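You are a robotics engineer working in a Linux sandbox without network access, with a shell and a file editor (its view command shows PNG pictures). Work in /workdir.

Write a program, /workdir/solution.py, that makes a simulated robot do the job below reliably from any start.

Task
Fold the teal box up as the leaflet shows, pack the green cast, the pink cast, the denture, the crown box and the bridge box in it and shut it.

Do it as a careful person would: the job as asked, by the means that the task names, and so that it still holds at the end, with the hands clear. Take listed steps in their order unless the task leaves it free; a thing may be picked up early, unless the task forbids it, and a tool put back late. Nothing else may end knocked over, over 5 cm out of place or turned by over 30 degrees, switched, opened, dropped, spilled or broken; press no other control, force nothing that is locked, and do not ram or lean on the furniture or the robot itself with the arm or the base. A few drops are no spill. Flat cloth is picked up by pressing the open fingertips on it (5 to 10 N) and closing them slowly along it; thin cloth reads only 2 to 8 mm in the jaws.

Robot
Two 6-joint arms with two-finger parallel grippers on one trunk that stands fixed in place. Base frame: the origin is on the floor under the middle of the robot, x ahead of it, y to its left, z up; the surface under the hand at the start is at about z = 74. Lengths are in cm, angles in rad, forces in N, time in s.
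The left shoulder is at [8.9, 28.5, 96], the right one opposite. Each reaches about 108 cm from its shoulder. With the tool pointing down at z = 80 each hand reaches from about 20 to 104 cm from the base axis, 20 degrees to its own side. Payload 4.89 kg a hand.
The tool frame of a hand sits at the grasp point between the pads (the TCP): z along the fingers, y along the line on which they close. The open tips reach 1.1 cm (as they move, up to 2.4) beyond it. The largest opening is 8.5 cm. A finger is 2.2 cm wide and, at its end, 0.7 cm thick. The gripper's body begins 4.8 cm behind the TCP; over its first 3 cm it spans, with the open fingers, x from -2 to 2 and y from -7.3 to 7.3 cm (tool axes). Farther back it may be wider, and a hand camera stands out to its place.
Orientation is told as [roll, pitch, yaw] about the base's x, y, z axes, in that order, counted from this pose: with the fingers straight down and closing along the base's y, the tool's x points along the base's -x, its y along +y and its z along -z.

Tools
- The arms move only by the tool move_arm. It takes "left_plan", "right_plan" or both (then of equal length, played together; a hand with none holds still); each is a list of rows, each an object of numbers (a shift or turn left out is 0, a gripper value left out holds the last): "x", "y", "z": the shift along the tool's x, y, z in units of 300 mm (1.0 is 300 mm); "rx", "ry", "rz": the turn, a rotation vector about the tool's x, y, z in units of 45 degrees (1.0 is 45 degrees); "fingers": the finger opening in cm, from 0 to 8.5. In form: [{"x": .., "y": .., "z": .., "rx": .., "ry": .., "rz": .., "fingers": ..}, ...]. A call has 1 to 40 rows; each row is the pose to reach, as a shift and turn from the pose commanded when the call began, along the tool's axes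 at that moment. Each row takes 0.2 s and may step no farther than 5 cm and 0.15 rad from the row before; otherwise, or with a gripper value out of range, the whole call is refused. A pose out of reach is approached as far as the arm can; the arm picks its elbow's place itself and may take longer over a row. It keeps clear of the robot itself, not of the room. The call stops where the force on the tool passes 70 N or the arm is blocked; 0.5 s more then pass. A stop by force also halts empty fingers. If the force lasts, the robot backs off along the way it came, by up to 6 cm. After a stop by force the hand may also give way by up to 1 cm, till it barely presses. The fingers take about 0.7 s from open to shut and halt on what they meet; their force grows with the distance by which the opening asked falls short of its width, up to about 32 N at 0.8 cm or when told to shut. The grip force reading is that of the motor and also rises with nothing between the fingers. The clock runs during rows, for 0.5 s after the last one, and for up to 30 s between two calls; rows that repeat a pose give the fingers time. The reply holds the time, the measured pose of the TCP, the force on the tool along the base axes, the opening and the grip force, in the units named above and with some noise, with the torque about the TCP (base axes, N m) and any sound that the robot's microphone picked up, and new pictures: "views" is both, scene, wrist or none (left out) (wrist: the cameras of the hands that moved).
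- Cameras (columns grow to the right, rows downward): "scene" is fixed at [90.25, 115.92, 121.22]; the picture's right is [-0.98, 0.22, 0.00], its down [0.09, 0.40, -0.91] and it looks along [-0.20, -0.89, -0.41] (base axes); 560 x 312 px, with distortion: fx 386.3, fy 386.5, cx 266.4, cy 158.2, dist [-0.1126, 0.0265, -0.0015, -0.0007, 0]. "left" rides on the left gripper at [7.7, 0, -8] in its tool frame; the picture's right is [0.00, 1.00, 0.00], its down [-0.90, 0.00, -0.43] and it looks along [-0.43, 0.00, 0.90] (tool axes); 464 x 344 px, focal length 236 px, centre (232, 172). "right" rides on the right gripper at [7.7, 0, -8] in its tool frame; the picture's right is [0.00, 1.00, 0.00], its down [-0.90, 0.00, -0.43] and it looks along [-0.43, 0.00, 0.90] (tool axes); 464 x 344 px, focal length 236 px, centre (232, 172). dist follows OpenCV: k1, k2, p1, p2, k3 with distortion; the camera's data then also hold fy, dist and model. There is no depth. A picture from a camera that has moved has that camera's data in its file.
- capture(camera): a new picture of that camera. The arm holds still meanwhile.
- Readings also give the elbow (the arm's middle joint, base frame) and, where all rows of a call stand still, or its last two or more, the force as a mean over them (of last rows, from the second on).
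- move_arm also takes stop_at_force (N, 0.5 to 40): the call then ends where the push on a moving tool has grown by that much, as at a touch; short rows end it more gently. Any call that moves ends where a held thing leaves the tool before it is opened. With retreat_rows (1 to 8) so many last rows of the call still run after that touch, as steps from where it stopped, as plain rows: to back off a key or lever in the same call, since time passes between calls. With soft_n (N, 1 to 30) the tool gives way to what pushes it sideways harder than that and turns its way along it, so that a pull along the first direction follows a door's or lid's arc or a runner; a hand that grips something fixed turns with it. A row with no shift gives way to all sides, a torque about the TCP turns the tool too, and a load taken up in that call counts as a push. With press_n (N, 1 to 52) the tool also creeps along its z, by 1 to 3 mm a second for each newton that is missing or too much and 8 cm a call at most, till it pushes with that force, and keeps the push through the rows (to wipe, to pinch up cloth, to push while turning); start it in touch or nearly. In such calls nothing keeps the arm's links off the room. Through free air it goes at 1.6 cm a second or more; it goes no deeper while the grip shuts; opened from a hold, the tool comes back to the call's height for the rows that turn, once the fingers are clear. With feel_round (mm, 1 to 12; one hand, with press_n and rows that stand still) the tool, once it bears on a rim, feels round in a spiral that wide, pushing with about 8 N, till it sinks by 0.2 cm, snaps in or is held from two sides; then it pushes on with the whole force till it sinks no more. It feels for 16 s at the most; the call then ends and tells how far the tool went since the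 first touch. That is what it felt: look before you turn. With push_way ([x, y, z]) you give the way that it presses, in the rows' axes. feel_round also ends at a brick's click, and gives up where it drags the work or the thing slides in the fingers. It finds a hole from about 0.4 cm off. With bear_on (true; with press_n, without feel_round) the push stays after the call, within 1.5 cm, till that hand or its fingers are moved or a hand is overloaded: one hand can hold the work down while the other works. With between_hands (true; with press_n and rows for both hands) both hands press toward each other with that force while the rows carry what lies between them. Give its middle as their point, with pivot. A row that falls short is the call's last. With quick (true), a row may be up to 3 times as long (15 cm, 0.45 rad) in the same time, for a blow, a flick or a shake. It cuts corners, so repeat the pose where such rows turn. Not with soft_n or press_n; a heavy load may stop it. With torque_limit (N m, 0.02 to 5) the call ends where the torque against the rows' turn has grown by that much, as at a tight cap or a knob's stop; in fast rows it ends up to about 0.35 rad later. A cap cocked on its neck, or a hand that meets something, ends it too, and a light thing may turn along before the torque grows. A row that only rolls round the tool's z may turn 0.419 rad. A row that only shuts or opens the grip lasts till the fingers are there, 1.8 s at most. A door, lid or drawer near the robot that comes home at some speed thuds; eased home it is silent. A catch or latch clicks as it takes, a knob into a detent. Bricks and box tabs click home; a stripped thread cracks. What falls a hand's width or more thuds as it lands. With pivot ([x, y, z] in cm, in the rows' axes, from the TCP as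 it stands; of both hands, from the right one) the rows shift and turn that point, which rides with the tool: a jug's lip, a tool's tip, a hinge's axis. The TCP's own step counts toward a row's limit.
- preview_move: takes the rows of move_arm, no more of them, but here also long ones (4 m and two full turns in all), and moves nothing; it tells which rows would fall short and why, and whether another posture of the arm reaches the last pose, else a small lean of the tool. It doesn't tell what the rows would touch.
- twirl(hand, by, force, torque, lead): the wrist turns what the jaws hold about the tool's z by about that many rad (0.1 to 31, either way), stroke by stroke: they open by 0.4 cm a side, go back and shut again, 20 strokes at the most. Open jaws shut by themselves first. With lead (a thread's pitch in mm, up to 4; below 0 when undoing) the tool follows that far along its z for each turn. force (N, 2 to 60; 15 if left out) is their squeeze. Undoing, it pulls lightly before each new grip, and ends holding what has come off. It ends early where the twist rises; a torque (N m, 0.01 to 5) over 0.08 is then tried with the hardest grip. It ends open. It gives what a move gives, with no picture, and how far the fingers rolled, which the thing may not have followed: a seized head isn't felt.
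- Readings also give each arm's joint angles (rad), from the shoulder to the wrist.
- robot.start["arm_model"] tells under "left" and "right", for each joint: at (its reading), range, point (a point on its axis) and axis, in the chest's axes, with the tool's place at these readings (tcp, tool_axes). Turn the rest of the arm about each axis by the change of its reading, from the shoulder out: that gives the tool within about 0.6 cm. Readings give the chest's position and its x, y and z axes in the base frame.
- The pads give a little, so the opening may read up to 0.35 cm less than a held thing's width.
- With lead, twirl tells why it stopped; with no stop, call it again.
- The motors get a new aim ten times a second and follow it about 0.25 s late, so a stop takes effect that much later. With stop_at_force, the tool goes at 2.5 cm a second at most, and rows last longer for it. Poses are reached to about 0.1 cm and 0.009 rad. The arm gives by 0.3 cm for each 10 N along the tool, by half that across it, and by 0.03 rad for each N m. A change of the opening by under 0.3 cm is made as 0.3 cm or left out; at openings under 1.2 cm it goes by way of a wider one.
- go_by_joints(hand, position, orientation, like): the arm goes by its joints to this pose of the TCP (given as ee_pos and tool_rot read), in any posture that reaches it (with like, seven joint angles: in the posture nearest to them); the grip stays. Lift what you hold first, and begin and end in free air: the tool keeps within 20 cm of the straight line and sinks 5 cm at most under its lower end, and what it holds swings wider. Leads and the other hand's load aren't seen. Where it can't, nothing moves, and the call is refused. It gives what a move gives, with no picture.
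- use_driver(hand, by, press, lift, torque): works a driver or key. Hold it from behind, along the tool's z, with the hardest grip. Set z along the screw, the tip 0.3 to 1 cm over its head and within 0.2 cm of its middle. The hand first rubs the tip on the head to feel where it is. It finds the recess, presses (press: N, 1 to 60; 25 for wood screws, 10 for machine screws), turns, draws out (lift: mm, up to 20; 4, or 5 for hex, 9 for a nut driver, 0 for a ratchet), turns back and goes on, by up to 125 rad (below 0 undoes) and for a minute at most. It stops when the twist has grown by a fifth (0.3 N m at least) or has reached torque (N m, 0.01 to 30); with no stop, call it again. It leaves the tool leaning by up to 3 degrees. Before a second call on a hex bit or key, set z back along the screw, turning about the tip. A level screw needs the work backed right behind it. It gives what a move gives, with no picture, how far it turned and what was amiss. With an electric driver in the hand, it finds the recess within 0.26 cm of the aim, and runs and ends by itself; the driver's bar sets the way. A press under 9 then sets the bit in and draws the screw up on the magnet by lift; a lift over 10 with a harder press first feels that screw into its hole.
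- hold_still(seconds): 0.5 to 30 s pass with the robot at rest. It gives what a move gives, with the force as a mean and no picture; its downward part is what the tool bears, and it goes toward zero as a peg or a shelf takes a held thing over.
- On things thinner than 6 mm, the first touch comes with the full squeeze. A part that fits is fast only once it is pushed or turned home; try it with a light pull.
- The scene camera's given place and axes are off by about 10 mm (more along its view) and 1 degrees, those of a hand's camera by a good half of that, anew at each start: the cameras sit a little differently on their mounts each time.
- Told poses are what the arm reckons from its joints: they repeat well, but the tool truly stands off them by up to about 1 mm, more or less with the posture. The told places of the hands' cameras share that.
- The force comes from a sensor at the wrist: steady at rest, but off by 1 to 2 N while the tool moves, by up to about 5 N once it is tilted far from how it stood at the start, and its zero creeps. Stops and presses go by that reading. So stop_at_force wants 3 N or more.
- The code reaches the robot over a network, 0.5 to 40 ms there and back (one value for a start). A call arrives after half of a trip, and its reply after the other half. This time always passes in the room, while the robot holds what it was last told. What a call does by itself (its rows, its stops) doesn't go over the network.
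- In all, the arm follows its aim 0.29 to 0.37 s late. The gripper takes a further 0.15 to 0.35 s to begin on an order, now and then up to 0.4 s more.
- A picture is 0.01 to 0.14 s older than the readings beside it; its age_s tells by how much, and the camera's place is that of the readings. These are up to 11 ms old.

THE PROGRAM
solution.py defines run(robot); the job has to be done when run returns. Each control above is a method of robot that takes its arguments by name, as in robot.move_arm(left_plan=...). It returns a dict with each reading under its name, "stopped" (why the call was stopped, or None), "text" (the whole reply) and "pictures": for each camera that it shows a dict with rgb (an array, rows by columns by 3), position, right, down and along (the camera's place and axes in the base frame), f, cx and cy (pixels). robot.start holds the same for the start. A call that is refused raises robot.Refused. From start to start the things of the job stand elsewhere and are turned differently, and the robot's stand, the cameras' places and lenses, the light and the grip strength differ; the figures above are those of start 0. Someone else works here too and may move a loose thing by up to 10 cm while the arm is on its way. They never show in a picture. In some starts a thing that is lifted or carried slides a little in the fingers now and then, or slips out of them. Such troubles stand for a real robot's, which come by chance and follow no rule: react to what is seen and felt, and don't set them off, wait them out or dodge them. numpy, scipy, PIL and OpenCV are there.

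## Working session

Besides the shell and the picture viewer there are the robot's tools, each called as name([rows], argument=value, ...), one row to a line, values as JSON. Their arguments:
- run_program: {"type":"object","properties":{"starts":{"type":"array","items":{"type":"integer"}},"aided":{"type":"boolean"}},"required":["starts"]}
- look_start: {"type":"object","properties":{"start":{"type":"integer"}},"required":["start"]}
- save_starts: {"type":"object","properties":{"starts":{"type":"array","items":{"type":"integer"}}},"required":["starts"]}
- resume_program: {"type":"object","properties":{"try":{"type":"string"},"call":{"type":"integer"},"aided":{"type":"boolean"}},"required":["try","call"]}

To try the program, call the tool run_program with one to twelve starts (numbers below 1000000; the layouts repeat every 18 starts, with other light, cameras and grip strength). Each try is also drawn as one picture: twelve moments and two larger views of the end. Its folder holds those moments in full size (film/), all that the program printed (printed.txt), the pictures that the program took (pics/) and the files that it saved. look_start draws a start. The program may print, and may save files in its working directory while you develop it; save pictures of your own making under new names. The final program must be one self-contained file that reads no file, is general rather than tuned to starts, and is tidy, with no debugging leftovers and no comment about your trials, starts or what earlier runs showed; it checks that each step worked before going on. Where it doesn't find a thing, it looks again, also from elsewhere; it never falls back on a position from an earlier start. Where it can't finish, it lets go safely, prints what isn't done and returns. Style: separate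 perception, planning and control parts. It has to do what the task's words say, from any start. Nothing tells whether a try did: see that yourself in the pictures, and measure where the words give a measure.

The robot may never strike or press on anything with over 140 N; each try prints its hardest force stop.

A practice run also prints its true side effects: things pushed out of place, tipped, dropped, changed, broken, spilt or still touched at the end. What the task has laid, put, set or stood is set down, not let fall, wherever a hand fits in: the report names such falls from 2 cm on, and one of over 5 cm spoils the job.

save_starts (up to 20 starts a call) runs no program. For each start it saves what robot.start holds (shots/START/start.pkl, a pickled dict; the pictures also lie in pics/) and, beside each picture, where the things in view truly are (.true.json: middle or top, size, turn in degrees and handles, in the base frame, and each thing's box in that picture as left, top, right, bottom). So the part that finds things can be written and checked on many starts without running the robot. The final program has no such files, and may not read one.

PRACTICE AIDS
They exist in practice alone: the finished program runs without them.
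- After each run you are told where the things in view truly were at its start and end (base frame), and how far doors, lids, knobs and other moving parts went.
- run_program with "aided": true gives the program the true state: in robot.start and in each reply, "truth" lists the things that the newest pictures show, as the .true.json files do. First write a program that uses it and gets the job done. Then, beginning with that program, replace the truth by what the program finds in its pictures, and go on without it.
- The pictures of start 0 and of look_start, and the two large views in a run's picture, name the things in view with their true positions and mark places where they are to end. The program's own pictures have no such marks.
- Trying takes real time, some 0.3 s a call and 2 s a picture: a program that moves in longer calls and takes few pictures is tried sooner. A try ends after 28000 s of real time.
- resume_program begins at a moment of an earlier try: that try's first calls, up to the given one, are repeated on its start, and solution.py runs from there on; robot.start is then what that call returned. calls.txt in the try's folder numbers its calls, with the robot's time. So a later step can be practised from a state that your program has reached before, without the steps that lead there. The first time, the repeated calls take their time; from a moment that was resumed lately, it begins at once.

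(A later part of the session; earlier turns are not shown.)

```bash
cd /workdir/dev; cat src/b_perception.py
```

```text
# ======================================================================================
# Perception
# ======================================================================================

MOUNT_PLAY = vec(0.5, 0.5, 1.2, 0.6, 0.6, 0.6)


class View:
    """A picture from a hand's camera."""

    def __init__(self, hand, picture, tool, gap, mounts):
        self.hand, self.mounts = hand, mounts
        self.rgb = np.asarray(picture["rgb"], np.float32)
        self.focal, self.centre = picture["f"], vec(picture["cx"], picture["cy"]) - 0.5
        self.told = pose(picture["position"], np.column_stack([picture[k] for k in ("right", "down", "along")]))
        red, green, blue = self.rgb.transpose(2, 0, 1)
        self.cyan = np.minimum(green, blue + 0.15 * green) - red
        self.teal = (self.cyan > 0.3 * np.maximum(green, blue) + 3) & (green > 0.7 * blue)
        self.clear = ~self.cover(self._finger_shapes(tool, gap), np.zeros(6))

    @cached_property
    def tint(self):
        """Each pixel's colour against the table's white, as a complex number: its angle is the hue."""
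        smooth = cv2.GaussianBlur(self.rgb, (0, 0), 0.8)
        red, green, blue = np.log(smooth + 8).transpose(2, 0, 1)
        tint, light = (red - green) + 1j * (green - blue), smooth.max(axis=2)
        white = tint[self.clear & ~self.teal & (light < 250) & (light > 0.7 * np.percentile(light, 90))]
        if len(white) > 1500:
            tint -= np.median(white.real) + 1j * np.median(white.imag)
        return np.where(smooth.min(axis=2) < 240, tint, 0)

    @staticmethod
    def _finger_shapes(tool, gap):
        sections = ((0.6, 1.7, -0.5, 1.3), (-0.8, 1.7, -0.5, 1.9), (-3.6, 1.7, -0.5, 2.0),
                    (-4.2, 2.5, -0.7, 3.6), (-6.5, 2.5, -1.5, 3.6))
        rings = [[(x * half, s * (gap / 2 + y), tip_reach(gap) + z) for x in (-1, 1) for y in (inner, outer)]
                 for s in (-1, 1) for z, half, inner, outer in sections]
        return [apply(tool, rings[k] + rings[k + 1]) for k in range(len(rings) - 1) if (k + 1) % len(sections)]

    def camera(self, mount=None):
        mount = self.mounts[self.hand] if mount is None else mount
        return self.told @ pose(mount[:3], rotation_of(np.radians(mount[3:])))

    def project(self, points, mount=None):
        local = apply(inverse(self.camera(mount)), points)
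        return self.centre + self.focal * local[..., :2] / np.maximum(local[..., 2:], 0.5)

    def trace(self, pixels, height):
        """Where the rays through these pixels reach a height."""
        camera = self.camera()
        flat = (np.asarray(pixels, float) - self.centre) / self.focal
        rays = flat @ camera[:3, :2].T + camera[:3, 2]
        return camera[:3, 3] + rays * (height - camera[2, 3]) / np.minimum(rays[..., 2:], -0.05)

    def cover(self, shapes, mount=None):
        """The pixels that convex shapes, given by their corners, take up."""
        mask = np.zeros(self.rgb.shape[:2], np.uint8)
        for corners in shapes:
            outline = cv2.convexHull(np.round(8 * self.project(corners, mount)).astype(np.int32))
            cv2.fillConvexPoly(mask, outline, 1, shift=3)
        return mask > 0

    def read(self, image, pixels):
        """An image's values at pixels; NaN outside the picture and on the fingers."""
        image = np.where(self.clear, image, np.nan).astype(np.float32)
        return map_coordinates(image, np.moveaxis(pixels[..., ::-1], -1, 0), order=1, cval=np.nan)


# ---- Fitting outlines ----

def outline_samples(corners, spacing):
    """Points along a closed outline of 2-D corners, and the outward normals there."""
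    corners = np.asarray(corners, float)
    sense = np.sign(cv2.contourArea(corners.astype(np.float32), oriented=True))
    points, normals = [], []
    for a, b in zip(corners, np.roll(corners, -1, axis=0)):
        count = int(np.linalg.norm(b - a) / spacing + 0.5)
        points += [a + (b - a) * (k + 0.5) / count for k in range(count)]
        normals += [sense * unit((b - a)[::-1] * (1, -1))] * count
    return np.array(points), np.array(normals)


def find_steps(view, image, pixels, normals, reach, least):
    """How far along its normal from each pixel an image's values fall off; NaN where they don't."""
    offsets = np.arange(-reach - 2, reach + 2.1, 0.5)
    profiles = view.read(image, pixels[:, None] + offsets[:, None] * normals[:, None])
    falls = np.nan_to_num(profiles[:, :-8] - profiles[:, 8:]) * (1 - 0.3 * np.abs(offsets[4:-4]) / reach)
    around = falls.argmax(axis=1)[:, None] + np.arange(9)
    step = np.take_along_axis(profiles, around, axis=1)
    inner, outer = step[:, :2].max(axis=1), step[:, -2:].min(axis=1)
    shares = np.clip((step - outer[:, None]) / np.maximum(inner - outer, 1e-6)[:, None], 0, 1)
    places = offsets[around[:, 0]] + 0.5 * shares.sum(axis=1) - 0.25
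    return np.where((inner - outer > least) & (outer < 0.5 * inner), places, np.nan)


# ---- The box ----

PANEL_SAMPLES = {name: outline_samples(panel.outline, 0.7) for name, panel in PANELS.items()}


def box_shapes(box, heights=(0.0, CARD)):
    poses = panel_poses(box.angles)
    return [apply(box.frame @ poses[name], np.vstack([at_height(panel.outline, z) for z in heights]))
            for name, panel in PANELS.items()]


@dataclass
class Edges:
    """Points on the box's outline in one view, and where the picture shows them."""
    view: View
    points: dict
    normals: np.ndarray
    seen: np.ndarray

    def misfit(self, box, mount=None):
        poses = panel_poses(box.angles)
        points = np.vstack([apply(poses[name], part) for name, part in self.points.items()])
        return np.sum((self.view.project(apply(box.frame, points), mount) - self.seen) * self.normals, axis=1)


def find_box_edges(view, box, reach):
    """Looks for the box's outline within some pixels of where it is expected."""
    poses, hidden = panel_poses(box.angles), view.cover(box_shapes(box))
    points, normals, seen = {}, [], []
    for name, (flat, outward) in PANEL_SAMPLES.items():
        placed = box.frame @ poses[name]
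        face = CARD if apply(inverse(placed), view.camera()[:3, 3])[2] > CARD / 2 else 0.0
        local = at_height(flat, face)
        pixels = view.project(apply(placed, local))
        along = view.project(apply(placed, at_height(flat + 0.1 * outward[:, ::-1] * (-1, 1), face))) - pixels
        beyond = view.project(apply(placed, at_height(flat + 0.1 * outward, face))) - pixels
        normal = along[:, ::-1] * (1, -1) / np.maximum(np.linalg.norm(along, axis=1, keepdims=True), 1e-9)
        spread = np.sum(normal * beyond, axis=1)
        normal *= np.sign(spread)[:, None]
        free = view.read(hidden, pixels[:, None] + vec(3, 5)[:, None] * normal[:, None]).max(axis=1) == 0
        places = find_steps(view, np.maximum(view.cyan, 0), pixels, normal, reach, 10)
        keep = free & (np.abs(spread) > 0.05) & np.isfinite(places)
        points[name] = local[keep]
        normals.append(normal[keep])
        seen.append((pixels + places[:, None] * normal)[keep])
    return Edges(view, points, np.vstack(normals), np.vstack(seen))


def search_box(views, guess, reach, turn_reach):
    """The best of a grid of places round a guess, judged by teal inside the outline and none outside."""
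    shifts, turns = steps(-reach, reach, 1.0 + reach / 12), steps(-turn_reach, turn_reach, 5)
    grid = np.stack(np.meshgrid(shifts, shifts, [0.0]), axis=-1).reshape(-1, 1, 3)
    scores = np.zeros((len(turns), len(grid)))
    for view in views:
        teal = cv2.blur(np.where(view.clear, 2.0 * view.teal - 1, 0).astype(np.float32), (5, 5))
        inside, outside = outline_probes(view, guess)
        for row, change in enumerate(turns):
            frame = replace(guess, yaw=guess.yaw + change).frame
            for points, sign in ((inside, 1), (outside, -1)):
                u, v = np.moveaxis(view.project(apply(frame, points) + grid).astype(np.float32), -1, 0)
                scores[row] += sign * cv2.remap(teal, u, v, cv2.INTER_NEAREST).sum(axis=1)
    row, column = np.unravel_index(scores.argmax(), scores.shape)
    return replace(guess, x=guess.x + grid[column, 0, 0], y=guess.y + grid[column, 0, 1], yaw=guess.yaw + turns[row])


def outline_probes(view, box):
    """Points in the box frame that lie just inside and just outside its outline, seen from a view."""
    eye, cell = apply(inverse(box.frame), view.camera()[:3, 3]), 0.5
    shadow = np.zeros((240, 240), np.uint8)
    for shape in box_shapes(box, (CARD,)):
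        rays = apply(inverse(box.frame), shape) - eye
        cast = eye[:2] - rays[:, :2] * eye[2] / np.minimum(rays[:, 2:], -1.0)
        cv2.fillPoly(shadow, [np.round(cast / cell + 120).astype(np.int32)], 1)
    depth = cell * (distance_transform_edt(shadow) - distance_transform_edt(1 - shadow))
    rings = [np.argwhere(np.abs(depth - level) < 0.3)[:, ::-1] for level in (1.5, -1.5)]
    return [at_height((ring[np.linspace(0, len(ring) - 1, 120).astype(int)] - 120) * cell, 0.0) for ring in rings]


def fit_box(views, guess, free=()):
    """Fits the box's place and the angles of some creases; also tells how well the outline agrees."""
    def state(values):
        return Box(*values[:3], {**guess.angles, **dict(zip(free, values[3:]))})

    first = values = vec(guess.x, guess.y, guess.yaw, *(guess.angles.get(name, 0.0) for name in free))
    for reach in (12, 8, 5, 3, 3):
        edges = [find_box_edges(view, state(values), reach) for view in views]
        values = least_squares(
            lambda v: np.concatenate([e.misfit(state(v)) for e in edges] + [0.02 * (v - first)]),
            values, loss="cauchy", f_scale=reach / 5, max_nfev=8).x
    return state(values)


def search_angle(views, box, name, angles):
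    """The box with one crease at the angle at which its outline covers the teal pixels best."""
    def agreement(angle):
        shapes = box_shapes(box.folded({name: angle}))
        return sum((2.0 * view.teal[view.cover(shapes) & view.clear] - 1).sum() for view in views)

    return box.folded({name: max(angles, key=agreement)})


def calibrate(mounts, sightings):
    """Fits how the cameras sit on their mounts to views of the blank: a list of (box, views)."""
    hands = list(SIDE)
    values = np.concatenate([mounts[hand] for hand in hands] + [(b.x, b.y, b.yaw) for b, _ in sightings])

    def boxes(v):
        return [Box(*row) for row in v[12:].reshape(-1, 3)]

    def misfit(v):
        return np.concatenate([e.misfit(boxes(v)[k], v[6 * hands.index(e.view.hand):][:6]) for k, e in edges]
                              + [v[:12] / np.tile(MOUNT_PLAY, 2)])

    for reach in (12, 8, 4, 3, 3):
        edges = [(k, find_box_edges(view, box, reach))
                 for k, (box, (_, views)) in enumerate(zip(boxes(values), sightings)) for view in views]
        values = least_squares(misfit, values, loss="soft_l1", f_scale=reach / 5, max_nfev=8).x
        mounts.update(zip(hands, values[:12].reshape(2, 6)))
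    return boxes(values)


def find_blank(views):
    """The flat blank: the largest teal patch on the table."""
    cells = table_cells(1.0)
    votes = np.array([view.read(view.teal, view.project(cells)) for view in views])
    patch = np.nansum(votes, axis=0) > np.maximum(0.6 * np.isfinite(votes).sum(axis=0), 1)
    labels, count = label(patch)
    areas = np.bincount(labels[patch], minlength=1)
    if areas.max() < 500:
        return None
    x, y, _ = cells[labels == areas.argmax()].mean(axis=0)
    return search_box(views, Box(x, y, 0.0), 12, 180)


def table_cells(size):
    """A grid over the part of the table's plane that matters."""
    x, y = np.meshgrid(np.arange(10, 135, size), np.arange(-65, 90, size), indexing="ij")
    return np.dstack([x, y, np.full_like(x, TABLE)])


# ---- The table and the leaflet ----

@dataclass(frozen=True)
class Bench:
    """The table's top and the leaflet's footprint, as convex outlines in the base frame."""
    top: np.ndarray
    leaflet: np.ndarray


def table_votes(views, cells, near):
    """For each cell: 1 where the views show the table's colour there, -1 where they don't."""
    votes = []
    for view in views:
        pixels = view.project(cells)
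        light = view.read(view.rgb.max(axis=2), pixels)
        sample = light[near & np.isfinite(light) & (view.read(view.teal, pixels) == 0)]
        if len(sample) > 100:
            votes.append(np.clip(8 * (light / np.percentile(sample, 80) - 0.74), -1, 1)
                         * (1 - view.read(view.teal, pixels)))
    return np.nansum(votes, axis=0) / np.maximum(np.isfinite(votes).sum(axis=0), 1)


def find_table(views, blank):
    """The rectangle that takes in the most of the table's colour."""
    cells = table_cells(0.5)
    middle = apply(blank.frame, (0, 7, 0))
    votes = table_votes(views, cells, np.linalg.norm(cells - middle, axis=2) < 45).ravel()
    best = (-np.inf, None)
    for direction in steps(0, 89, 1):
        axes = turn(Z, direction)[:2, :2]
        index = np.round((cells - middle)[..., :2].reshape(-1, 2) @ axes + 150).astype(int).clip(0, 299)
        sums = np.bincount(index @ (300, 1), votes, 300 * 300).reshape(300, 300)
        bounds = np.array([(135, 165), (135, 165)])
        for axis in (0, 1, 0, 1):
            running = np.cumsum(np.take(sums, range(*bounds[1 - axis]), axis=1 - axis).sum(axis=1 - axis))
            bounds[axis] = running[:150].argmin() + 1, 150 + running[150:].argmax() + 1
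        (a, b), (c, d) = bounds
        corners = middle[:2] + (np.array([(a, c), (b, c), (b, d), (a, d)]) - 150.5) @ axes.T
        best = max(best, (sums[a:b, c:d].sum(), corners), key=lambda pair: pair[0])
    return hull(best[1])


def find_leaflet(views, blank):
    """The outline under the leaflet, from its lowest row of teal pictures; None if none is seen."""
    points = np.concatenate([table_cells(1.0).reshape(-1, 3) + height * Z for height in steps(3, 7, 0.5)])
    hits, sightings = np.zeros(len(points)), np.zeros(len(points))
    for view in views:
        on_blank = binary_dilation(view.cover(box_shapes(blank)), iterations=3)
        seen = view.read(np.where(on_blank, np.nan, view.teal), view.project(points))
        hits, sightings = hits + (seen > 0.5), sightings + np.isfinite(seen)
    row = points[(hits >= 4) & (hits >= 0.8 * sightings), :2]
    if len(row) < 20:
        return None
    near = row
    for width in (10, 5, 3):
        middle = near.mean(axis=0)
        along, back = np.linalg.svd(near - middle, full_matrices=False)[2]
        near = row[np.abs((row - middle) @ back) < width]
    back *= np.sign((middle - (blank.x, blank.y)) @ back)
    first, last = np.percentile((near - middle) @ along, (1, 99)) + (-5.5, 5.5)
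    return hull(middle + np.array([(first, -3.5), (last, -3.5), (last, 16), (first, 16)]) @ (along, back))


# ---- The things to pack ----

COMPASS = np.array([heading(direction)[:2] for direction in range(0, 360, 10)])


@dataclass(frozen=True)
class Blob:
    """A coloured patch, traced down to a level: how far it reaches in each direction (NaN: hidden)."""
    eye: np.ndarray
    middle: np.ndarray
    extent: np.ndarray


def with_teeth(view, patch, level, hidden):
    """A patch together with the small white parts that stand out along its rim."""
    middle = view.trace(np.argwhere(patch).mean(axis=0)[::-1], level)
    per_cm = view.focal / np.linalg.norm(view.camera()[:3, 3] - middle)
    distance = cv2.distanceTransform((~patch).astype(np.uint8), cv2.DIST_L2, 3) / per_cm
    light = cv2.GaussianBlur(view.rgb[..., 0], (0, 0), 0.8)
    around = cv2.morphologyEx(light, cv2.MORPH_OPEN, np.ones((int(1.1 * per_cm) | 1,) * 2, np.uint8))
    ground = np.percentile(light[(distance > 1.0) & (distance < 1.8)], 75)
    return patch | ((distance < 1.0) & (light > 1.03 * ground) & (light > 1.1 * around) & ~hidden)


def find_blobs(view, hue, level, others=()):
    """The patches of a hue that have about the size of the things, leaving out known other things."""
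    hidden = ~view.clear | view.cover([thing.corners for thing in others])
    coloured = (np.abs(view.tint) > 0.11) & (np.abs(wrap(np.angle(view.tint, deg=True) - hue)) < 24) & ~hidden
    coloured = cv2.morphologyEx(coloured.astype(np.uint8), cv2.MORPH_CLOSE, np.ones((3, 3), np.uint8))
    doubtful = binary_dilation(hidden, iterations=3, border_value=1)

    def outlines(mask):
        contours = cv2.findContours(mask, cv2.RETR_EXTERNAL, cv2.CHAIN_APPROX_NONE)[0]
        return [cv2.convexHull(contour) for contour in contours
                if len(contour) > 30 and 2.5 < np.ptp(view.trace(contour[:, 0], level), axis=0).max() < 13]

    joined, blobs = np.zeros_like(coloured), []
    for outline in outlines(coloured):
        cv2.fillConvexPoly(joined, outline, 1)
    for outline in outlines(joined):
        patch = cv2.fillConvexPoly(np.zeros_like(coloured), outline, 1) > 0
        if abs(wrap(np.angle(view.tint[patch & ~view.teal & ~hidden].sum(), deg=True) - hue)) > 19:
            continue
        pixels = np.argwhere(with_teeth(view, patch, level, doubtful) if hue == RED else patch)[:, ::-1]
        points = view.trace(pixels, level)[:, :2]
        reach = points @ COMPASS.T
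        column, row = pixels[reach.argmax(axis=0)].T
        extent = reach.max(axis=0)
        if (extent + np.roll(extent, len(COMPASS) // 2)).min() > 2 and doubtful[row, column].mean() < 0.45:
            blobs.append(Blob(view.camera()[:3, 3], (points.min(axis=0) + points.max(axis=0)) / 2,
                              np.where(doubtful[row, column], np.nan, extent)))
    return blobs


def fit_thing(name, blobs, level):
    """The place and turn at which a thing's outline agrees best with its blobs."""
    kind, yaws = KINDS[name], np.arange(0, KINDS[name].symmetry, 1.5)
    turned = (kind.corners[:, :2] @ (1, 1j)) * np.exp(1j * np.radians(yaws))[:, None]
    turned = np.dstack([turned.real, turned.imag])
    seen = np.concatenate([blob.extent for blob in blobs])
    known = np.isfinite(seen)
    terms = np.tile(np.column_stack([COMPASS, np.ones(len(COMPASS))]), (len(blobs), 1))[known]
    places = np.tile(blobs[0].middle, (len(yaws), 1))
    for _ in range(3):
        expected = []
        for blob in blobs:
            scale = (blob.eye[2] - level) / (blob.eye[2] - level - kind.corners[:, 2:])
            cast = blob.eye[:2] + (places[:, None] + turned - blob.eye[:2]) * scale
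            expected.append((cast @ COMPASS.T).max(axis=1))
        gaps = (seen - np.hstack(expected))[:, known]
        change = gaps @ np.linalg.pinv(terms).T
        places += change[:, :2]
    misfits = np.hypot((gaps - change @ terms.T).std(axis=1), 0.4 * change[:, 2])
    best = misfits.argmin()
    return Thing(name, *places[best], level, yaws[best], misfits[best])


def find_things(views, name, level=TABLE, others=()):
    """All sightings of a thing, the most convincing first."""
    hue = KINDS[name].hue
    blobs = [blob for view in views for blob in find_blobs(view, hue, level, others)]
    sightings, groups = [(fit_thing(name, [blob], level), blob) for blob in blobs], []
    for thing, blob in sorted(sightings, key=lambda pair: pair[0].misfit):
        group = next((g for first, g in groups if np.linalg.norm(first.place - thing.place) < 2.5), None)
        if group is None:
            groups.append((thing, [blob]))
        elif thing.misfit < 0.3:
            group.append(blob)
    rivals = [other for other, kind in KINDS.items() if kind.hue == hue]
    best = [min((fit_thing(rival, group, level) for rival in rivals), key=lambda t: t.misfit) for _, group in groups]
    return sorted((thing for thing in best if thing.name == name), key=lambda thing: thing.misfit)
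```

```bash
cd /workdir/dev; cat src/c_planning.py
```

```text
# ======================================================================================
# Planning
# ======================================================================================
# A way is a list of waypoints; a waypoint is (tool pose, finger gap).  The ways for folding
# and shutting are given in the box frame.


def placed(frame, way):
    return [(frame @ tool, gap) for tool, gap in way]


def beside(waypoint, x, y, z):
    return shifted(waypoint[0], vec(x, y, z)), waypoint[1]


def above(waypoint, height):
    return beside(waypoint, 0, 0, height)


def backed_off(waypoint, distance):
    return waypoint[0] @ pose((0, 0, -distance)), waypoint[1]


def half_turned(waypoint):
    return waypoint[0] @ pose(rotation=turn(Z, 180)), waypoint[1]


# ---- Getting about ----

UPRIGHT_REACH = 87.0
TRAVEL_HEIGHT = TABLE + 27
TWIST_RANGE = {"left": (-153, 182), "right": (-181, 150)}


def homeward(hand, point):
    return (ARM_BASE[hand] - point) * (1, 1, 0)


def stretch(hand, point):
    return np.linalg.norm(homeward(hand, point))


def posture(hand, tool):
    """A tool pose as seven numbers: its place, its tilt and its twist, both counted from home.

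    The tilt is a rotation vector; the twist is zero when the camera is on the side of the arm's base.
    """
    axes = turn(Z, -bearing(homeward(hand, tool[:3, 3]))) @ tool[:3, :3]
    axis = np.cross(-Z, axes[:, 2])
    tilt = axis / max(np.linalg.norm(axis), 1e-9) * np.arctan2(np.linalg.norm(axis), -axes[2, 2])
    middle = np.mean(TWIST_RANGE[hand])
    twist = wrap(bearing(rotation_of(-tilt) @ axes[:, 0]) - middle) + middle
    return np.concatenate([tool[:3, 3], tilt, [twist]])


def tool_from_posture(hand, values):
    place, tilt, twist = values[:3], values[3:6], values[6]
    return pose(place, turn(Z, bearing(homeward(hand, place))) @ rotation_of(tilt) @ tool_axes(heading(twist)))


def twist_room(hand, tool):
    """How far the wrist is from the nearer end of its turn."""
    (least, most), twist = TWIST_RANGE[hand], posture(hand, tool)[6]
    return min(twist - least, most - twist)


def plan_swing(hand, start, goal, gap=None):
    """A straight way on which the wrist turns the way round that its joint allows."""
    a, b = posture(hand, start), posture(hand, goal)
    return [(tool_from_posture(hand, a + share * (b - a)), gap)
            for share in steps(0, 1, 1 / (1 + abs(b - a)[6] // 50))[1:]]


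def plan_travel(hand, start, goal, gap=None):
    """A way to a pose that passes over whatever stands on the table."""
    def lifted(tool):
        home, rise = homeward(hand, tool[:3, 3]), excess(TRAVEL_HEIGHT, tool[2, 3])
        return shifted(tool, rise * Z + unit(home) * min(rise, excess(np.linalg.norm(home), 80)))

    if np.linalg.norm((goal - start)[:2, 3]) < 12 and np.linalg.norm(turn_between(start, goal)) < 0.5:
        return [(goal, gap)]
    return [(lifted(start), None)] + plan_swing(hand, lifted(start), lifted(goal), gap) + [(goal, gap)]


def plan_view(hand, target, distance, twist=0.0, lean=0.0):
    """The tool pose from which the hand's camera sees a point, clear of the fingers."""
    home = unit(homeward(hand, target))
    axes = tool_axes(turn(Z, twist) @ home, lean, home)
    return tool_at(target, axes, CAMERA_PLACE + distance * vec(-0.15, 0, 0.99))


def plan_scan(hand, aside=0.0):
    """Views of the part of the table that lies before a hand; another aside gives other views."""
    looks = {"right": ((42, -5, 52, -35, 0), (66, -22, 50, -15, 5), (92, -5, 58, -15, 32)),
             "left": ((58, 25, 52, 15, 0), (85, 35, 50, 0, 12), (106, 55, 50, 0, 32))}[hand]
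    return [plan_view(hand, vec(x - 4 * abs(aside), y + 10 * aside, TABLE), distance, twist + 50 * aside, lean)
            for x, y, distance, twist, lean in looks]


def plan_blank_views(hand, blank):
    """Two views of the whole blank, with the camera turned about."""
    middle = apply(blank.frame, (0, 5, 0))
    lean = np.interp(stretch(hand, middle), (60, 85, 110), (0, 22, 42))
    return [plan_view(hand, middle, 48, twist, lean) for twist in (-80, 70)]


def plan_rest(hand):
    return pose((40, -SIDE[hand] * 52, TABLE + 38), tool_axes(-X))


def plan_standby(hand):
    """Above and beside the box, with all of it in the camera's view."""
    return pose((SIDE[hand] * 17, 2, 25), tool_axes(SIDE[hand] * X)), WIDE_OPEN


# ---- Picking up a flat panel ----

SCOOP_LEAN = 30.0


@dataclass(frozen=True)
class Edge:
    """A free edge of the flat blank at which a panel is picked up.

    Both fingers end up under the panel, or astride it.
    """
    middle: tuple
    outward: tuple
    gap: float
    lift: float
    astride: bool = False


def side_edge(hand):
    return Edge((SIDE[hand] * 15.05, 0.0), (SIDE[hand], 0), WIDE_OPEN, 0.6)


FRONT_EDGE = Edge((0.0, -19.5), (0, -1), 5.0, 0.9)
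WING_EDGE = Edge((-13.65, 23.0), (-1, 0), 4.6, 0.9, astride=True)


def edge_pose(edge, lifter, bearer, lean=0.0):
    """Both fingertips beside an edge, each given as (way in past the edge, height)."""
    outward = vec(*edge.outward, 0)
    along = np.cross(-Z, outward)
    half = edge.gap / 2 + PAD_THICKNESS / 2
    tips = (bearer, lifter) if edge.astride else (lifter, bearer)
    a, b = (vec(*edge.middle, height) - inward * outward + s * half * along
            for s, (inward, height) in zip((1, -1), tips))
    y = unit(a - b)
    z = tool_axes(outward, lean)[:, 2]
    z = unit(z - y * (z @ y))
    axes = np.column_stack([np.cross(y, z), y, z])
    return tool_at((a + b) / 2, axes, (-FINGER_HALF_WIDTH, 0, tip_reach(edge.gap))), edge.gap


def plan_bite(edge, bite):
    """One fingertip on the table, pushed against the edge by this much."""
    return edge_pose(edge, (bite, 0.0), (bite - 0.5, 0.0))


def plan_scoop(edge, bite):
    """One fingertip lifts the edge a little by friction; the other one gets under it."""
    clear = bite - 0.5
    lifted, waiting, under = (bite + 0.05, edge.lift), (clear, 0.0), (bite + 0.05, 0.0)
    then, last = ((clear - 0.2, 1.0), (clear - 0.4, 1.3)) if edge.astride else ((clear, 0.6), (bite, 1.15))
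    return ([edge_pose(edge, (bite + 0.02, edge.lift / 2), waiting)] + [edge_pose(edge, lifted, waiting)] * 4
            + [edge_pose(edge, lifted, under)] * 3
            + [edge_pose(edge, (clear, edge.lift), under)] * 3
            + [edge_pose(edge, then, (bite + 0.15, 0.6), SCOOP_LEAN / 2),
               edge_pose(edge, last, (bite + 0.35, 1.15), SCOOP_LEAN)])


# ---- Folding ----

def plan_hold(hand, x, y, lean=0.0, toward=None, gap=WIDE_OPEN):
    """The fingertips on the box's floor."""
    axes = tool_axes(SIDE[hand] * X, lean, toward)
    return tips_against(vec(x, y, CARD), Z, axes, gap), gap


FRONT_HOLD = plan_hold("left", -3.5, 5.5, 25, unit((-1, 1, 0)), 0.0)


def carry_panel(name, edge, angles, lean, overlap):
    """The fingers' sides bear a panel's edge; once it is steep, their tips push its outer face."""
    frame = panel_pose(name, angles)
    axes = tool_axes(vec(*edge.outward, 0), lean)
    corner = apply(frame, vec(*edge.middle, 0))
    down_the_face, normal = frame[:3, :3] @ -vec(*edge.outward, 0), frame[:3, :3] @ -Z
    along = axes[:, 2] if axes[:, 2] @ normal > 0 and normal[2] < 0 else down_the_face
    return tool_at(corner + overlap * along, axes, (-FINGER_HALF_WIDTH, 0, tip_reach(edge.gap))), edge.gap


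def push_panel(name, angles, point, axes, gap):
    """The fingertips against the outer face of a panel, at a point given in the flat blank."""
    frame = panel_pose(name, angles)
    return tips_against(apply(frame, vec(*point, 0)), frame[:3, :3] @ -Z, axes, gap), gap


def plan_side(hand, first, last):
    name, edge, s = f"{hand} side", side_edge(hand), SIDE[hand]
    way = []
    for angle in steps(first, last, 8):
        if angle < 100:
            overlap = np.interp(angle, (20, 50, 100), (0.7, 1.1, 0.8))
            way.append(carry_panel(name, edge, {name: angle}, SCOOP_LEAN, overlap))
        else:
            axes = tool_axes(s * X, np.interp(angle, (100, 150), (SCOOP_LEAN, 5)))
            way.append(push_panel(name, {name: angle}, (s * 13.9, 0), axes, edge.gap))
    return way


def plan_ear(hand, end, first, last):
    """The shut fingers push an ear round its upright crease."""
    s, e = SIDE[hand], -1 if end == "front" else 1
    name = f"{hand} {end} ear"
    axes = tool_axes(s * X, 10, unit(vec(s, e, 0)))
    return [push_panel(name, {f"{hand} side": np.interp(angle, (70, 130), (90, 88)), name: angle},
                       (s * 11.7, e * 11.7), axes, 0.0) for angle in steps(first, last, 10)]


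def front_angles(total):
    """How the three creases of the front share a turn of the inner wall that is pushed at its end.

    While the inner wall presses the ears down, the front wall is drawn out a little, so that
    the sides can come upright behind it.
    """
    marks = (0, 35, 102, 117, 150, 172, 190, 210, 240, 255, 270)
    wall = np.interp(total, marks, (0, 15, 90, 90, 90, 89, 89, 90, 90, 90, 90))
    top = np.interp(total, marks, (0, 10, 6, 14, 46, 69, 86, 96, 96, 94, 90))
    return {"front wall": wall, "wall top": top, "inner wall": total - wall - top}


def plan_front(first, last):
    """The fingers raise the front wall by the inner wall's edge."""
    return [carry_panel("inner wall", FRONT_EDGE, front_angles(total), SCOOP_LEAN,
                        np.interp(total, (20, 60, 100), (1.0, 1.6, 1.0))) for total in steps(first, last, 6)]


def plan_roll(first, last):
    """One finger rolls the inner wall over while the other one backs the front wall."""
    way = []
    for total in steps(first, last, 5):
        frame = panel_pose("inner wall", front_angles(total))
        reach = np.interp(total, (100, 150, 185, 215, 245), (18.5, 17.9, 17.6, 18.1, 18.9))
        point, normal = apply(frame, vec(0, -reach, 0)), frame[:3, :3] @ -Z
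        axes = tool_axes(X, np.interp(total, (120, 180), (SCOOP_LEAN, 0)), -Y)
        inward = -axes[:, 1]
        corners = [-0.35 * inward, 0.35 * inward, 0.95 * inward - 0.65 * axes[:, 2]]
        tip = point + normal * max(-corner @ normal for corner in corners) - 0.35 * inward
        gap = 5.0 if total < 205 else tip[1] + np.interp(total, (205, 235), (9.4, 8.4))
        way.append((tool_at(tip, axes, (0, -gap / 2, tip_reach(gap))), gap))
    return way


def astride_front(gap, height):
    """One finger against the outside of the front wall, the other one in the box."""
    return tips_at(vec(0, max(gap, 0.95) / 2 - 8.35, height), tool_axes(X), max(gap, 1.0)), gap


def on_wall_top(x, lean=0.0):
    return tips_against(vec(x, -7.75, 5.8), Z, tool_axes(X, lean, -Y), 0.0), 0.0


def plan_raise_lid(first, last):
    """The rear finger bears the left wing, and with it the lid and the back wall."""
    way, gap = [], WING_EDGE.gap
    for angle in steps(first, last, 6):
        edge = apply(panel_pose("left wing", {"back wall": angle}), vec(-13.65, 25.0, 0))
        axes = turn(Z, np.interp(angle, (25, 50), (-14, 0))) @ tool_axes(-X, SCOOP_LEAN)
        overlap = np.interp(angle, (6, 25, 60), (0.9, 1.8, 2.8))
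        way.append((tool_at(edge, axes, (-FINGER_HALF_WIDTH, gap / 2, tip_reach(gap) - overlap)), gap))
    return way


UPRIGHT = {"back wall": 86, "lid": 4}


def pinch_panel(name, angles, tip, slant, camera, gap):
    """The fingers astride a panel, from the flap's end, their tips at a point of the flat blank."""
    z = -turn(Z, -slant) @ Y
    x = camera * np.cross(-z, Z)
    axes = np.column_stack([x, np.cross(z, x), z])
    return panel_pose(name, angles) @ tips_at(vec(*tip, CARD / 2), axes, CARD), gap


def pinch_wing(hand, angle, gap=0.0, lid=UPRIGHT):
    s = SIDE[hand]
    return pinch_panel(f"{hand} wing", {**lid, f"{hand} wing": angle}, (s * 11.6, 23.3), s * 25, s, gap)


def pinch_flap(angles, gap=0.0):
    return pinch_panel("flap", angles, (-3.0, 29.7), -10, -1, gap)


def plan_flap(start, first, last):
    """The pinching fingers turn the flap and let the back wall settle where it is out of the way."""
    return [pinch_flap({"flap": angle,
                        "back wall": np.interp(angle, (0, 45), (start["back wall"], 42)),
                        "lid": np.interp(angle, (0, 45), (start["lid"], 8))}) for angle in steps(first, last, 8)]


# ---- Shutting ----

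def lid_angles(total):
    return {"back wall": min(total, 89), "lid": max(0, total - 89)}


def plan_sweep(first, last):
    """The open fingers stand behind the lid's far crease and bring it up and over."""
    way, gap = [], 4.0
    for total in steps(first, last, 8):
        crease = apply(panel_pose("lid", lid_angles(total)), vec(-3.5, 28.85, 0))
        axes = tool_axes(-Y, np.interp(total, (30, 70, 100, 130), (28, 5, -4, -10)), Y)
        if total < 95:
            way.append((tool_at(crease, axes, (FINGER_HALF_WIDTH + 0.1, 0, tip_reach(gap) - 1.8)), gap))
        else:
            way.append(push_panel("lid", lid_angles(total), (-3.5, 27.4), axes, gap))
    return way


def cup_crease(name, lid, place, reach, depth, fold, slant=0.0):
    """One fingertip on the outer face of a panel, the other on that of the panel it hangs from.

    The wrist slants along the crease toward the flap's end, or toward the right side.
    """
    panel = PANELS[name]
    outward = vec(*panel.outward, 0)
    along = np.abs(np.cross(outward, Z))
    crease = vec(*panel.crease, 0) * (1 - along) + place * along
    on_parent = crease - reach * outward
    on_panel = (crease + (depth * cos(fold) + CARD / 2 * sin(fold)) * outward
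                + (depth * sin(fold) + CARD / 2 * (1 - cos(fold))) * Z)
    inward = np.cross(np.cross(outward, Z), unit(on_panel - on_parent))
    z, x = cos(slant) * inward - sin(slant) * along, sin(slant) * inward + cos(slant) * along
    gap = np.linalg.norm(on_panel - on_parent)
    local = tool_at((on_panel + on_parent) / 2, np.column_stack([x, np.cross(z, x), z]),
                    (FINGER_HALF_WIDTH * np.sign(slant), 0, tip_reach(gap)))
    return panel_pose(panel.parent, lid_angles(89 + lid)) @ local, gap


def cup_wing(hand, lid, fold):
    return cup_crease(f"{hand} wing", lid, 24.8, 4.0, 2.6, fold, 42)


def cup_flap(lid, fold):
    return cup_crease("flap", lid, 1.0, 4.0, 2.3, fold)


def cup_back(lid):
    return half_turned(cup_crease("lid", lid, -3.0, 2.5, 3.0, lid - 4))


# ---- Where to work, and how to get the blank there ----

BLANK_MIDDLE = vec(0, 6.8, 0)
BLANK_OUTLINE = hull([corner for panel in PANELS.values() for corner in panel.outline])
BLANK_RIM = at_height(outline_samples(BLANK_OUTLINE, 3.0)[0], 0.0)
SCOOP_SITES = at_height(both_halves([(16, -5.5), (16, 5.5), (3.5, -20.5)]) + ((-14.5, 20), (-14.5, 26)), 0.0)
HAND_ROOM = at_height([(33, -4), (31, 6), (27, 13), (9, 39), (-3, 42)], 0.0)


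def spread(poses, points):
    """Points of the box frame in the base frame, for each row (x, y, yaw) of poses."""
    poses = np.asarray(poses, float)[..., None, :]
    moved = (points[:, :2] @ (1, 1j)) * np.exp(1j * np.radians(poses[..., 2])) + poses[..., :2] @ (1, 1j)
    return np.stack([moved.real, moved.imag], axis=-1)


def grid_of(*axes):
    return np.stack(np.meshgrid(*axes), axis=-1).reshape(-1, len(axes))


def choose_work_place(bench):
    """The place at which both hands reach all creases, on the table and clear of the leaflet."""
    poses = grid_of(steps(44, 64, 1), steps(-10, 24, 1), steps(-78, -42, 2))

    def distance(hand, x, y):
        return np.linalg.norm(spread(poses, np.array([(x, y)]))[:, 0] - ARM_BASE[hand][:2], axis=1)

    cost = (excess(distance("left", -3.5, 35), 77) ** 3 + excess(distance("right", 20, -3), 62) ** 3
            + excess(37, distance("left", -25, 0)) ** 3
            + 6 * excess(clearance(bench.top, spread(poses, SCOOP_SITES)).max(axis=1), -1.5) ** 2
            + 10 * excess(2, clearance(bench.leaflet, spread(poses, np.vstack([BLANK_RIM, HAND_ROOM]))).min(axis=1)) ** 2
            + 0.01 * ((poses - (53, 5, -62)) ** 2).sum(axis=1))
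    return Box(*poses[cost.argmin()])


def blank_at(middle, yaw):
    x, y, _ = middle - turn(Z, yaw) @ BLANK_MIDDLE
    return Box(x, y, yaw)


def blank_between(a, b, share):
    """The blank part of the way from one place to another, turning about its middle."""
    first, last = apply(a.frame, BLANK_MIDDLE), apply(b.frame, BLANK_MIDDLE)
    return blank_at(first + share * (last - first), a.yaw + share * wrap(b.yaw - a.yaw))


def blank_sweep(route):
    return [blank_between(a, b, share) for a, b in zip(route, route[1:]) for share in steps(0, 1, 0.1)]


def plan_blank_route(blank, goal, bench):
    """Places for the blank: it is slid to where it has room, turned there and slid to its goal."""
    def route(middle):
        return [blank, blank_at(middle, blank.yaw), blank_at(middle, goal.yaw), goal]

    def cost(middle):
        poses = np.array([(box.x, box.y, box.yaw) for box in blank_sweep(route(middle))])
        rim, middles = spread(poses, BLANK_RIM), spread(poses, BLANK_MIDDLE[None])[:, 0]
        return (20 * (excess(2, clearance(bench.leaflet, rim).min(axis=1)) ** 2).sum()
                + 0.05 * (excess(clearance(bench.top, rim).max(axis=1), 2) ** 2).sum()
                + 20 * (excess(clearance(bench.top, middles), -14) ** 2).sum()
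                + np.linalg.norm(np.diff(middles, axis=0), axis=1).sum()
                + 0.1 * np.linalg.norm(middle - target) + excess(stretch("right", middle), 86) ** 2)

    target = apply(goal.frame, BLANK_MIDDLE)
    return route(min(target + at_height(grid_of(steps(-12, 15, 3), steps(-9, 21, 3)), 0.0), key=cost))


def plan_press_points(blank, goal):
    """Where the hands press on the blank to slide it: both, if both reach, else the nearer one."""
    halfway = blank_between(blank, goal, 0.5)
    middle = apply(halfway.frame, (0, 3, 0))
    home = unit(sum(unit(homeward(hand, middle)) for hand in SIDE))

    def pressing(hand, sideways):
        outward = SIDE[hand] * np.cross(Z, home)
        axes = tool_axes(outward, 11) if sideways else tool_axes(homeward(hand, middle))
        return inverse(halfway.frame) @ tips_against(middle + sideways * outward + CARD * Z, Z, axes, 0.0), 0.0

    both = {hand: pressing(hand, 11.0) for hand in SIDE}
    if all(stretch(hand, (box.frame @ both[hand][0])[:3, 3]) < 82 for hand in SIDE for box in (blank, goal)):
        return both
    nearer = min(SIDE, key=lambda hand: stretch(hand, middle))
    return {nearer: pressing(nearer, 0.0)}


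def plan_drag(blank, goal, points):
    """The blank's places under the pressing fingertips, which go a little farther as they slip."""
    travel = max(np.linalg.norm(((goal.frame - blank.frame) @ tool)[:3, 3]) for tool, _ in points.values())
    return [blank_between(blank, goal, share) for share in np.linspace(0, 1 + 0.9 / max(travel, 1), 12)]


# ---- Carrying things ----

THING_RADIUS = 3.7
TILTED_REACH = 104.0


@dataclass(frozen=True)
class Obstacle:
    """What a carried thing has to pass over, if it comes nearer to it than the margin."""
    outline: np.ndarray
    height: float
    margin: float


def box_obstacles(box):
    if not box.angles:
        return [Obstacle(hull(apply(box.frame, BLANK_RIM)), CARD, 6.0)]
    body, lid = (hull(apply(box.frame, at_height(both_halves([(x, near), (x, far)]), 0.0)))
                 for x, near, far in ((9.8, -8.3, 14), (13, 17, 33)))
    return [Obstacle(body, 5.9, 7.0), Obstacle(lid, 23.0, 10.5)]


def list_obstacles(box, bench, others):
    return (box_obstacles(box) + [Obstacle(bench.leaflet, 45.0, 5.0)]
            + [Obstacle(hull(thing.corners), 2.6, 6.5) for thing in others])


def work_clearance(points, route):
    """How far points keep from where the blank is going to be and from the hands that fold it."""
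    room = hull(apply(route[-1].frame, np.vstack([BLANK_RIM * 1.15, at_height([(21, -3), (21, 3)], 0.0)])))
    return np.min([clearance(room, points)]
                  + [clearance(hull(apply(box.frame, BLANK_RIM)), points) for box in blank_sweep(route)], axis=0)


def is_in_the_way(thing, route):
    now = clearance(hull(apply(route[0].frame, BLANK_RIM)), thing.place) if len(route) > 1 else np.inf
    return work_clearance(thing.place, route) < min(THING_RADIUS + 1, now - 0.3)


def is_at_hand(thing, box):
    """Whether the right hand can bring a thing to the box without passing the lid."""
    x, y, _ = apply(inverse(box.frame), thing.place)
    return stretch("right", thing.place) < UPRIGHT_REACH and (x > 15 or y < 10)


def choose_spot(hand, route, bench, others):
    """A free spot in the right hand's reach; that hand leaves the nearer ones to the left hand."""
    spots = at_height(grid_of(steps(25, 110, 1.0), steps(-60, 60, 1.0)), TABLE)
    spots = spots[clearance(bench.top, spots) < -THING_RADIUS]
    left, right = (np.linalg.norm(homeward(side, spots), axis=1) for side in SIDE)
    lacks = [excess(clearance(bench.top, spots), -7), excess(8, clearance(bench.leaflet, spots)),
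             2 * excess(THING_RADIUS + 2, work_clearance(spots, route)),
             excess(right, UPRIGHT_REACH - 5), excess(38, right),
             excess(20, apply(inverse(route[-1].frame), spots)[:, 0])]
    lacks += [excess(11, np.linalg.norm(spots - thing.place, axis=1)) for thing in others]
    if hand == "left":
        under_the_hand = spots + 9 * homeward(hand, spots) / left[:, None]
        lacks += [excess(11, np.linalg.norm(under_the_hand - thing.place, axis=1)) for thing in others]
        lacks += [2 * excess(left, TILTED_REACH - 3)]
    return spots[(10 * np.sum(np.square(lacks), axis=0) + (left if hand == "left" else np.abs(left - 101))).argmin()]


@dataclass(frozen=True)
class Transfer:
    """The tool poses at which a hand takes a thing and sets it down, and the width it should feel."""
    hand: str
    take: np.ndarray
    leave: np.ndarray
    width: float
    play: float = 2.4
    tolerance: float = 0.9


def crowding(tool, gap, outlines):
    """How far the open fingers would cut into some outlines."""
    across = np.outer((-1, 1), (gap / 2, gap / 2 + 1.1)).ravel()
    fingers = apply(tool, at_height(grid_of((-FINGER_HALF_WIDTH, 0, FINGER_HALF_WIDTH), across), 0))
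    return sum(excess(0.1, clearance(outline, fingers).min()) for outline in outlines)


def surroundings(box, others):
    """The outlines of what stands in the way of the fingers: other things and the box's walls."""
    walls = [hull(apply(box.frame, at_height(grid_of(x, y), 0.0))) for x, y in (
        ((-10.5, -9.3), (-9, 9)), ((9.3, 10.5), (-9, 9)), ((-10, 10), (-9, -7.2)), ((-10, 10), (7.7, 9)))]
    return [hull(thing.corners) for thing in others] + (walls if box.angles else [])


def plan_upright_transfer(hand, thing, goals, grips, outlines):
    """The easiest way to bring a thing to one of some frames with the fingers upright, or None."""
    options = []
    for grip in grips:
        for spin in range(0, 360, KINDS[thing.name].symmetry):
            for camera in (-90, 90):
                local = tips_at(vec(0, grip.offset, grip.height), tool_axes(heading(grip.across + camera)), grip.width)
                take = thing.frame @ flat_pose(0, 0, 0, spin) @ local
                play = 2.4 if crowding(take, grip.width + 3, outlines) == 0 else 1.0
                crowded = crowding(take, grip.width + play, outlines)
                for rank, goal in enumerate(goals):
                    room = min(twist_room(hand, take), twist_room(hand, goal @ local))
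                    if room > 0 and crowded < 0.6:
                        cost = 200 * crowded + 40 * (rank + grips.index(grip)) - min(room, 90)
                        options.append((cost, Transfer(hand, take, goal @ local, grip.width, play)))
    return min(options, key=lambda option: option[0])[1] if options else None


def plan_tilted_transfer(hand, thing, spot):
    """The hand, stretched out with its camera on top, draws a far thing in."""
    farthest = max(stretch(hand, thing.place), stretch(hand, spot))
    lean = np.interp(farthest, (UPRIGHT_REACH, TILTED_REACH), (30, 52))
    short = min(excess(stretch(hand, thing.place), TILTED_REACH + 1), 1.5)

    def grasp(point):
        home = unit(homeward(hand, point))
        axes = tool_axes(turn(Z, -SIDE[hand] * 176) @ home, lean, home)
        return tips_at(point + (short - 0.4) * home + (0.4 + FINGER_HALF_WIDTH * sin(lean)) * Z, axes, 6.0)

    return Transfer(hand, grasp(thing.place), grasp(spot), 6.1, tolerance=2.6)


def packed_frame(name, box):
    x, y, yaw = KINDS[name].place
    return box.frame @ flat_pose(x, y, CARD, yaw)


def lies_on(thing, box):
    """Whether a thing stands on the card rather than on the table."""
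    on_blank = not box.angles and clearance(hull(apply(box.frame, BLANK_RIM)), thing.place) < 0
    return on_blank or is_inside(thing, box)


def is_inside(thing, box):
    return bool(box.angles) and np.all(np.abs(apply(inverse(box.frame), thing.place)[:2]) < (9.5, 8.0))


def misplacement(thing, box):
    """How far a thing's outline sticks out of the one it is to have in the box."""
    return clearance(hull(apply(packed_frame(thing.name, box), KINDS[thing.name].corners)), thing.corners).max()


def plan_parking(thing, route, bench, others):
    """A transfer to a free spot, if possible turned as the thing is to lie in the box."""
    hand = "right" if stretch("right", thing.place) < UPRIGHT_REACH else "left"
    spot = choose_spot(hand, route, bench, others)
    if max(stretch(hand, thing.place), stretch(hand, spot)) > UPRIGHT_REACH:
        return plan_tilted_transfer(hand, thing, spot)
    yaw = yaw_of(packed_frame(thing.name, route[-1]))
    goals = [flat_pose(*spot, yaw + change) for change in (0, 50, -50)]
    return plan_upright_transfer(hand, thing, goals, KINDS[thing.name].grips, surroundings(route[0], others))


def plan_packing(thing, box, others):
    """The transfer to a thing's place in the box; None if it has to be set down elsewhere first."""
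    if not is_at_hand(thing, box):
        return None
    return plan_upright_transfer("right", thing, [packed_frame(thing.name, box)], KINDS[thing.name].grips[:1],
                                 surroundings(box, others))


def plan_carry(transfer, bench, obstacles):
    """A low way over the table from where a thing is taken to above where it is set down."""
    first, last = transfer.take[:3, 3], transfer.leave[:3, 3]
    shares = steps(0, 1, 1 / 15)[:, None]

    def track(via):
        points = np.vstack([first + shares * (via - first), via + shares[1:] * (last - via)])
        heights = np.max([np.where(clearance(o.outline, points) < o.margin, o.height, 0) for o in obstacles], axis=0)
        return points, maximum_filter1d(heights, 3) + 1.5

    def cost(via):
        points, heights = track(via)
        lengths = np.linalg.norm(np.diff(points, axis=0), axis=1)
        risks = 1 + 0.05 * heights ** 2 + excess(clearance(bench.top, points), -6) ** 2
        return lengths @ risks[1:] + excess(stretch(transfer.hand, via), stretch(transfer.hand, first)) ** 2

    middle = (first + last) / 2
    points, heights = track(min(middle + at_height(grid_of(steps(-30, 30, 5), steps(-30, 30, 5)), 0.0), key=cost))
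    travelled = np.cumsum(np.linalg.norm(np.diff(points, axis=0, prepend=points[:1]), axis=1))
    a, b = posture(transfer.hand, transfer.take), posture(transfer.hand, transfer.leave)
    floor = min(first[2], last[2])
    way = [tool_from_posture(transfer.hand, np.concatenate([point[:2], [floor + height], (a + share * (b - a))[3:]]))
           for point, height, share in zip(points, heights, travelled / max(travelled[-1], 1e-6))]
    return [(tool, None) for tool in way]
```

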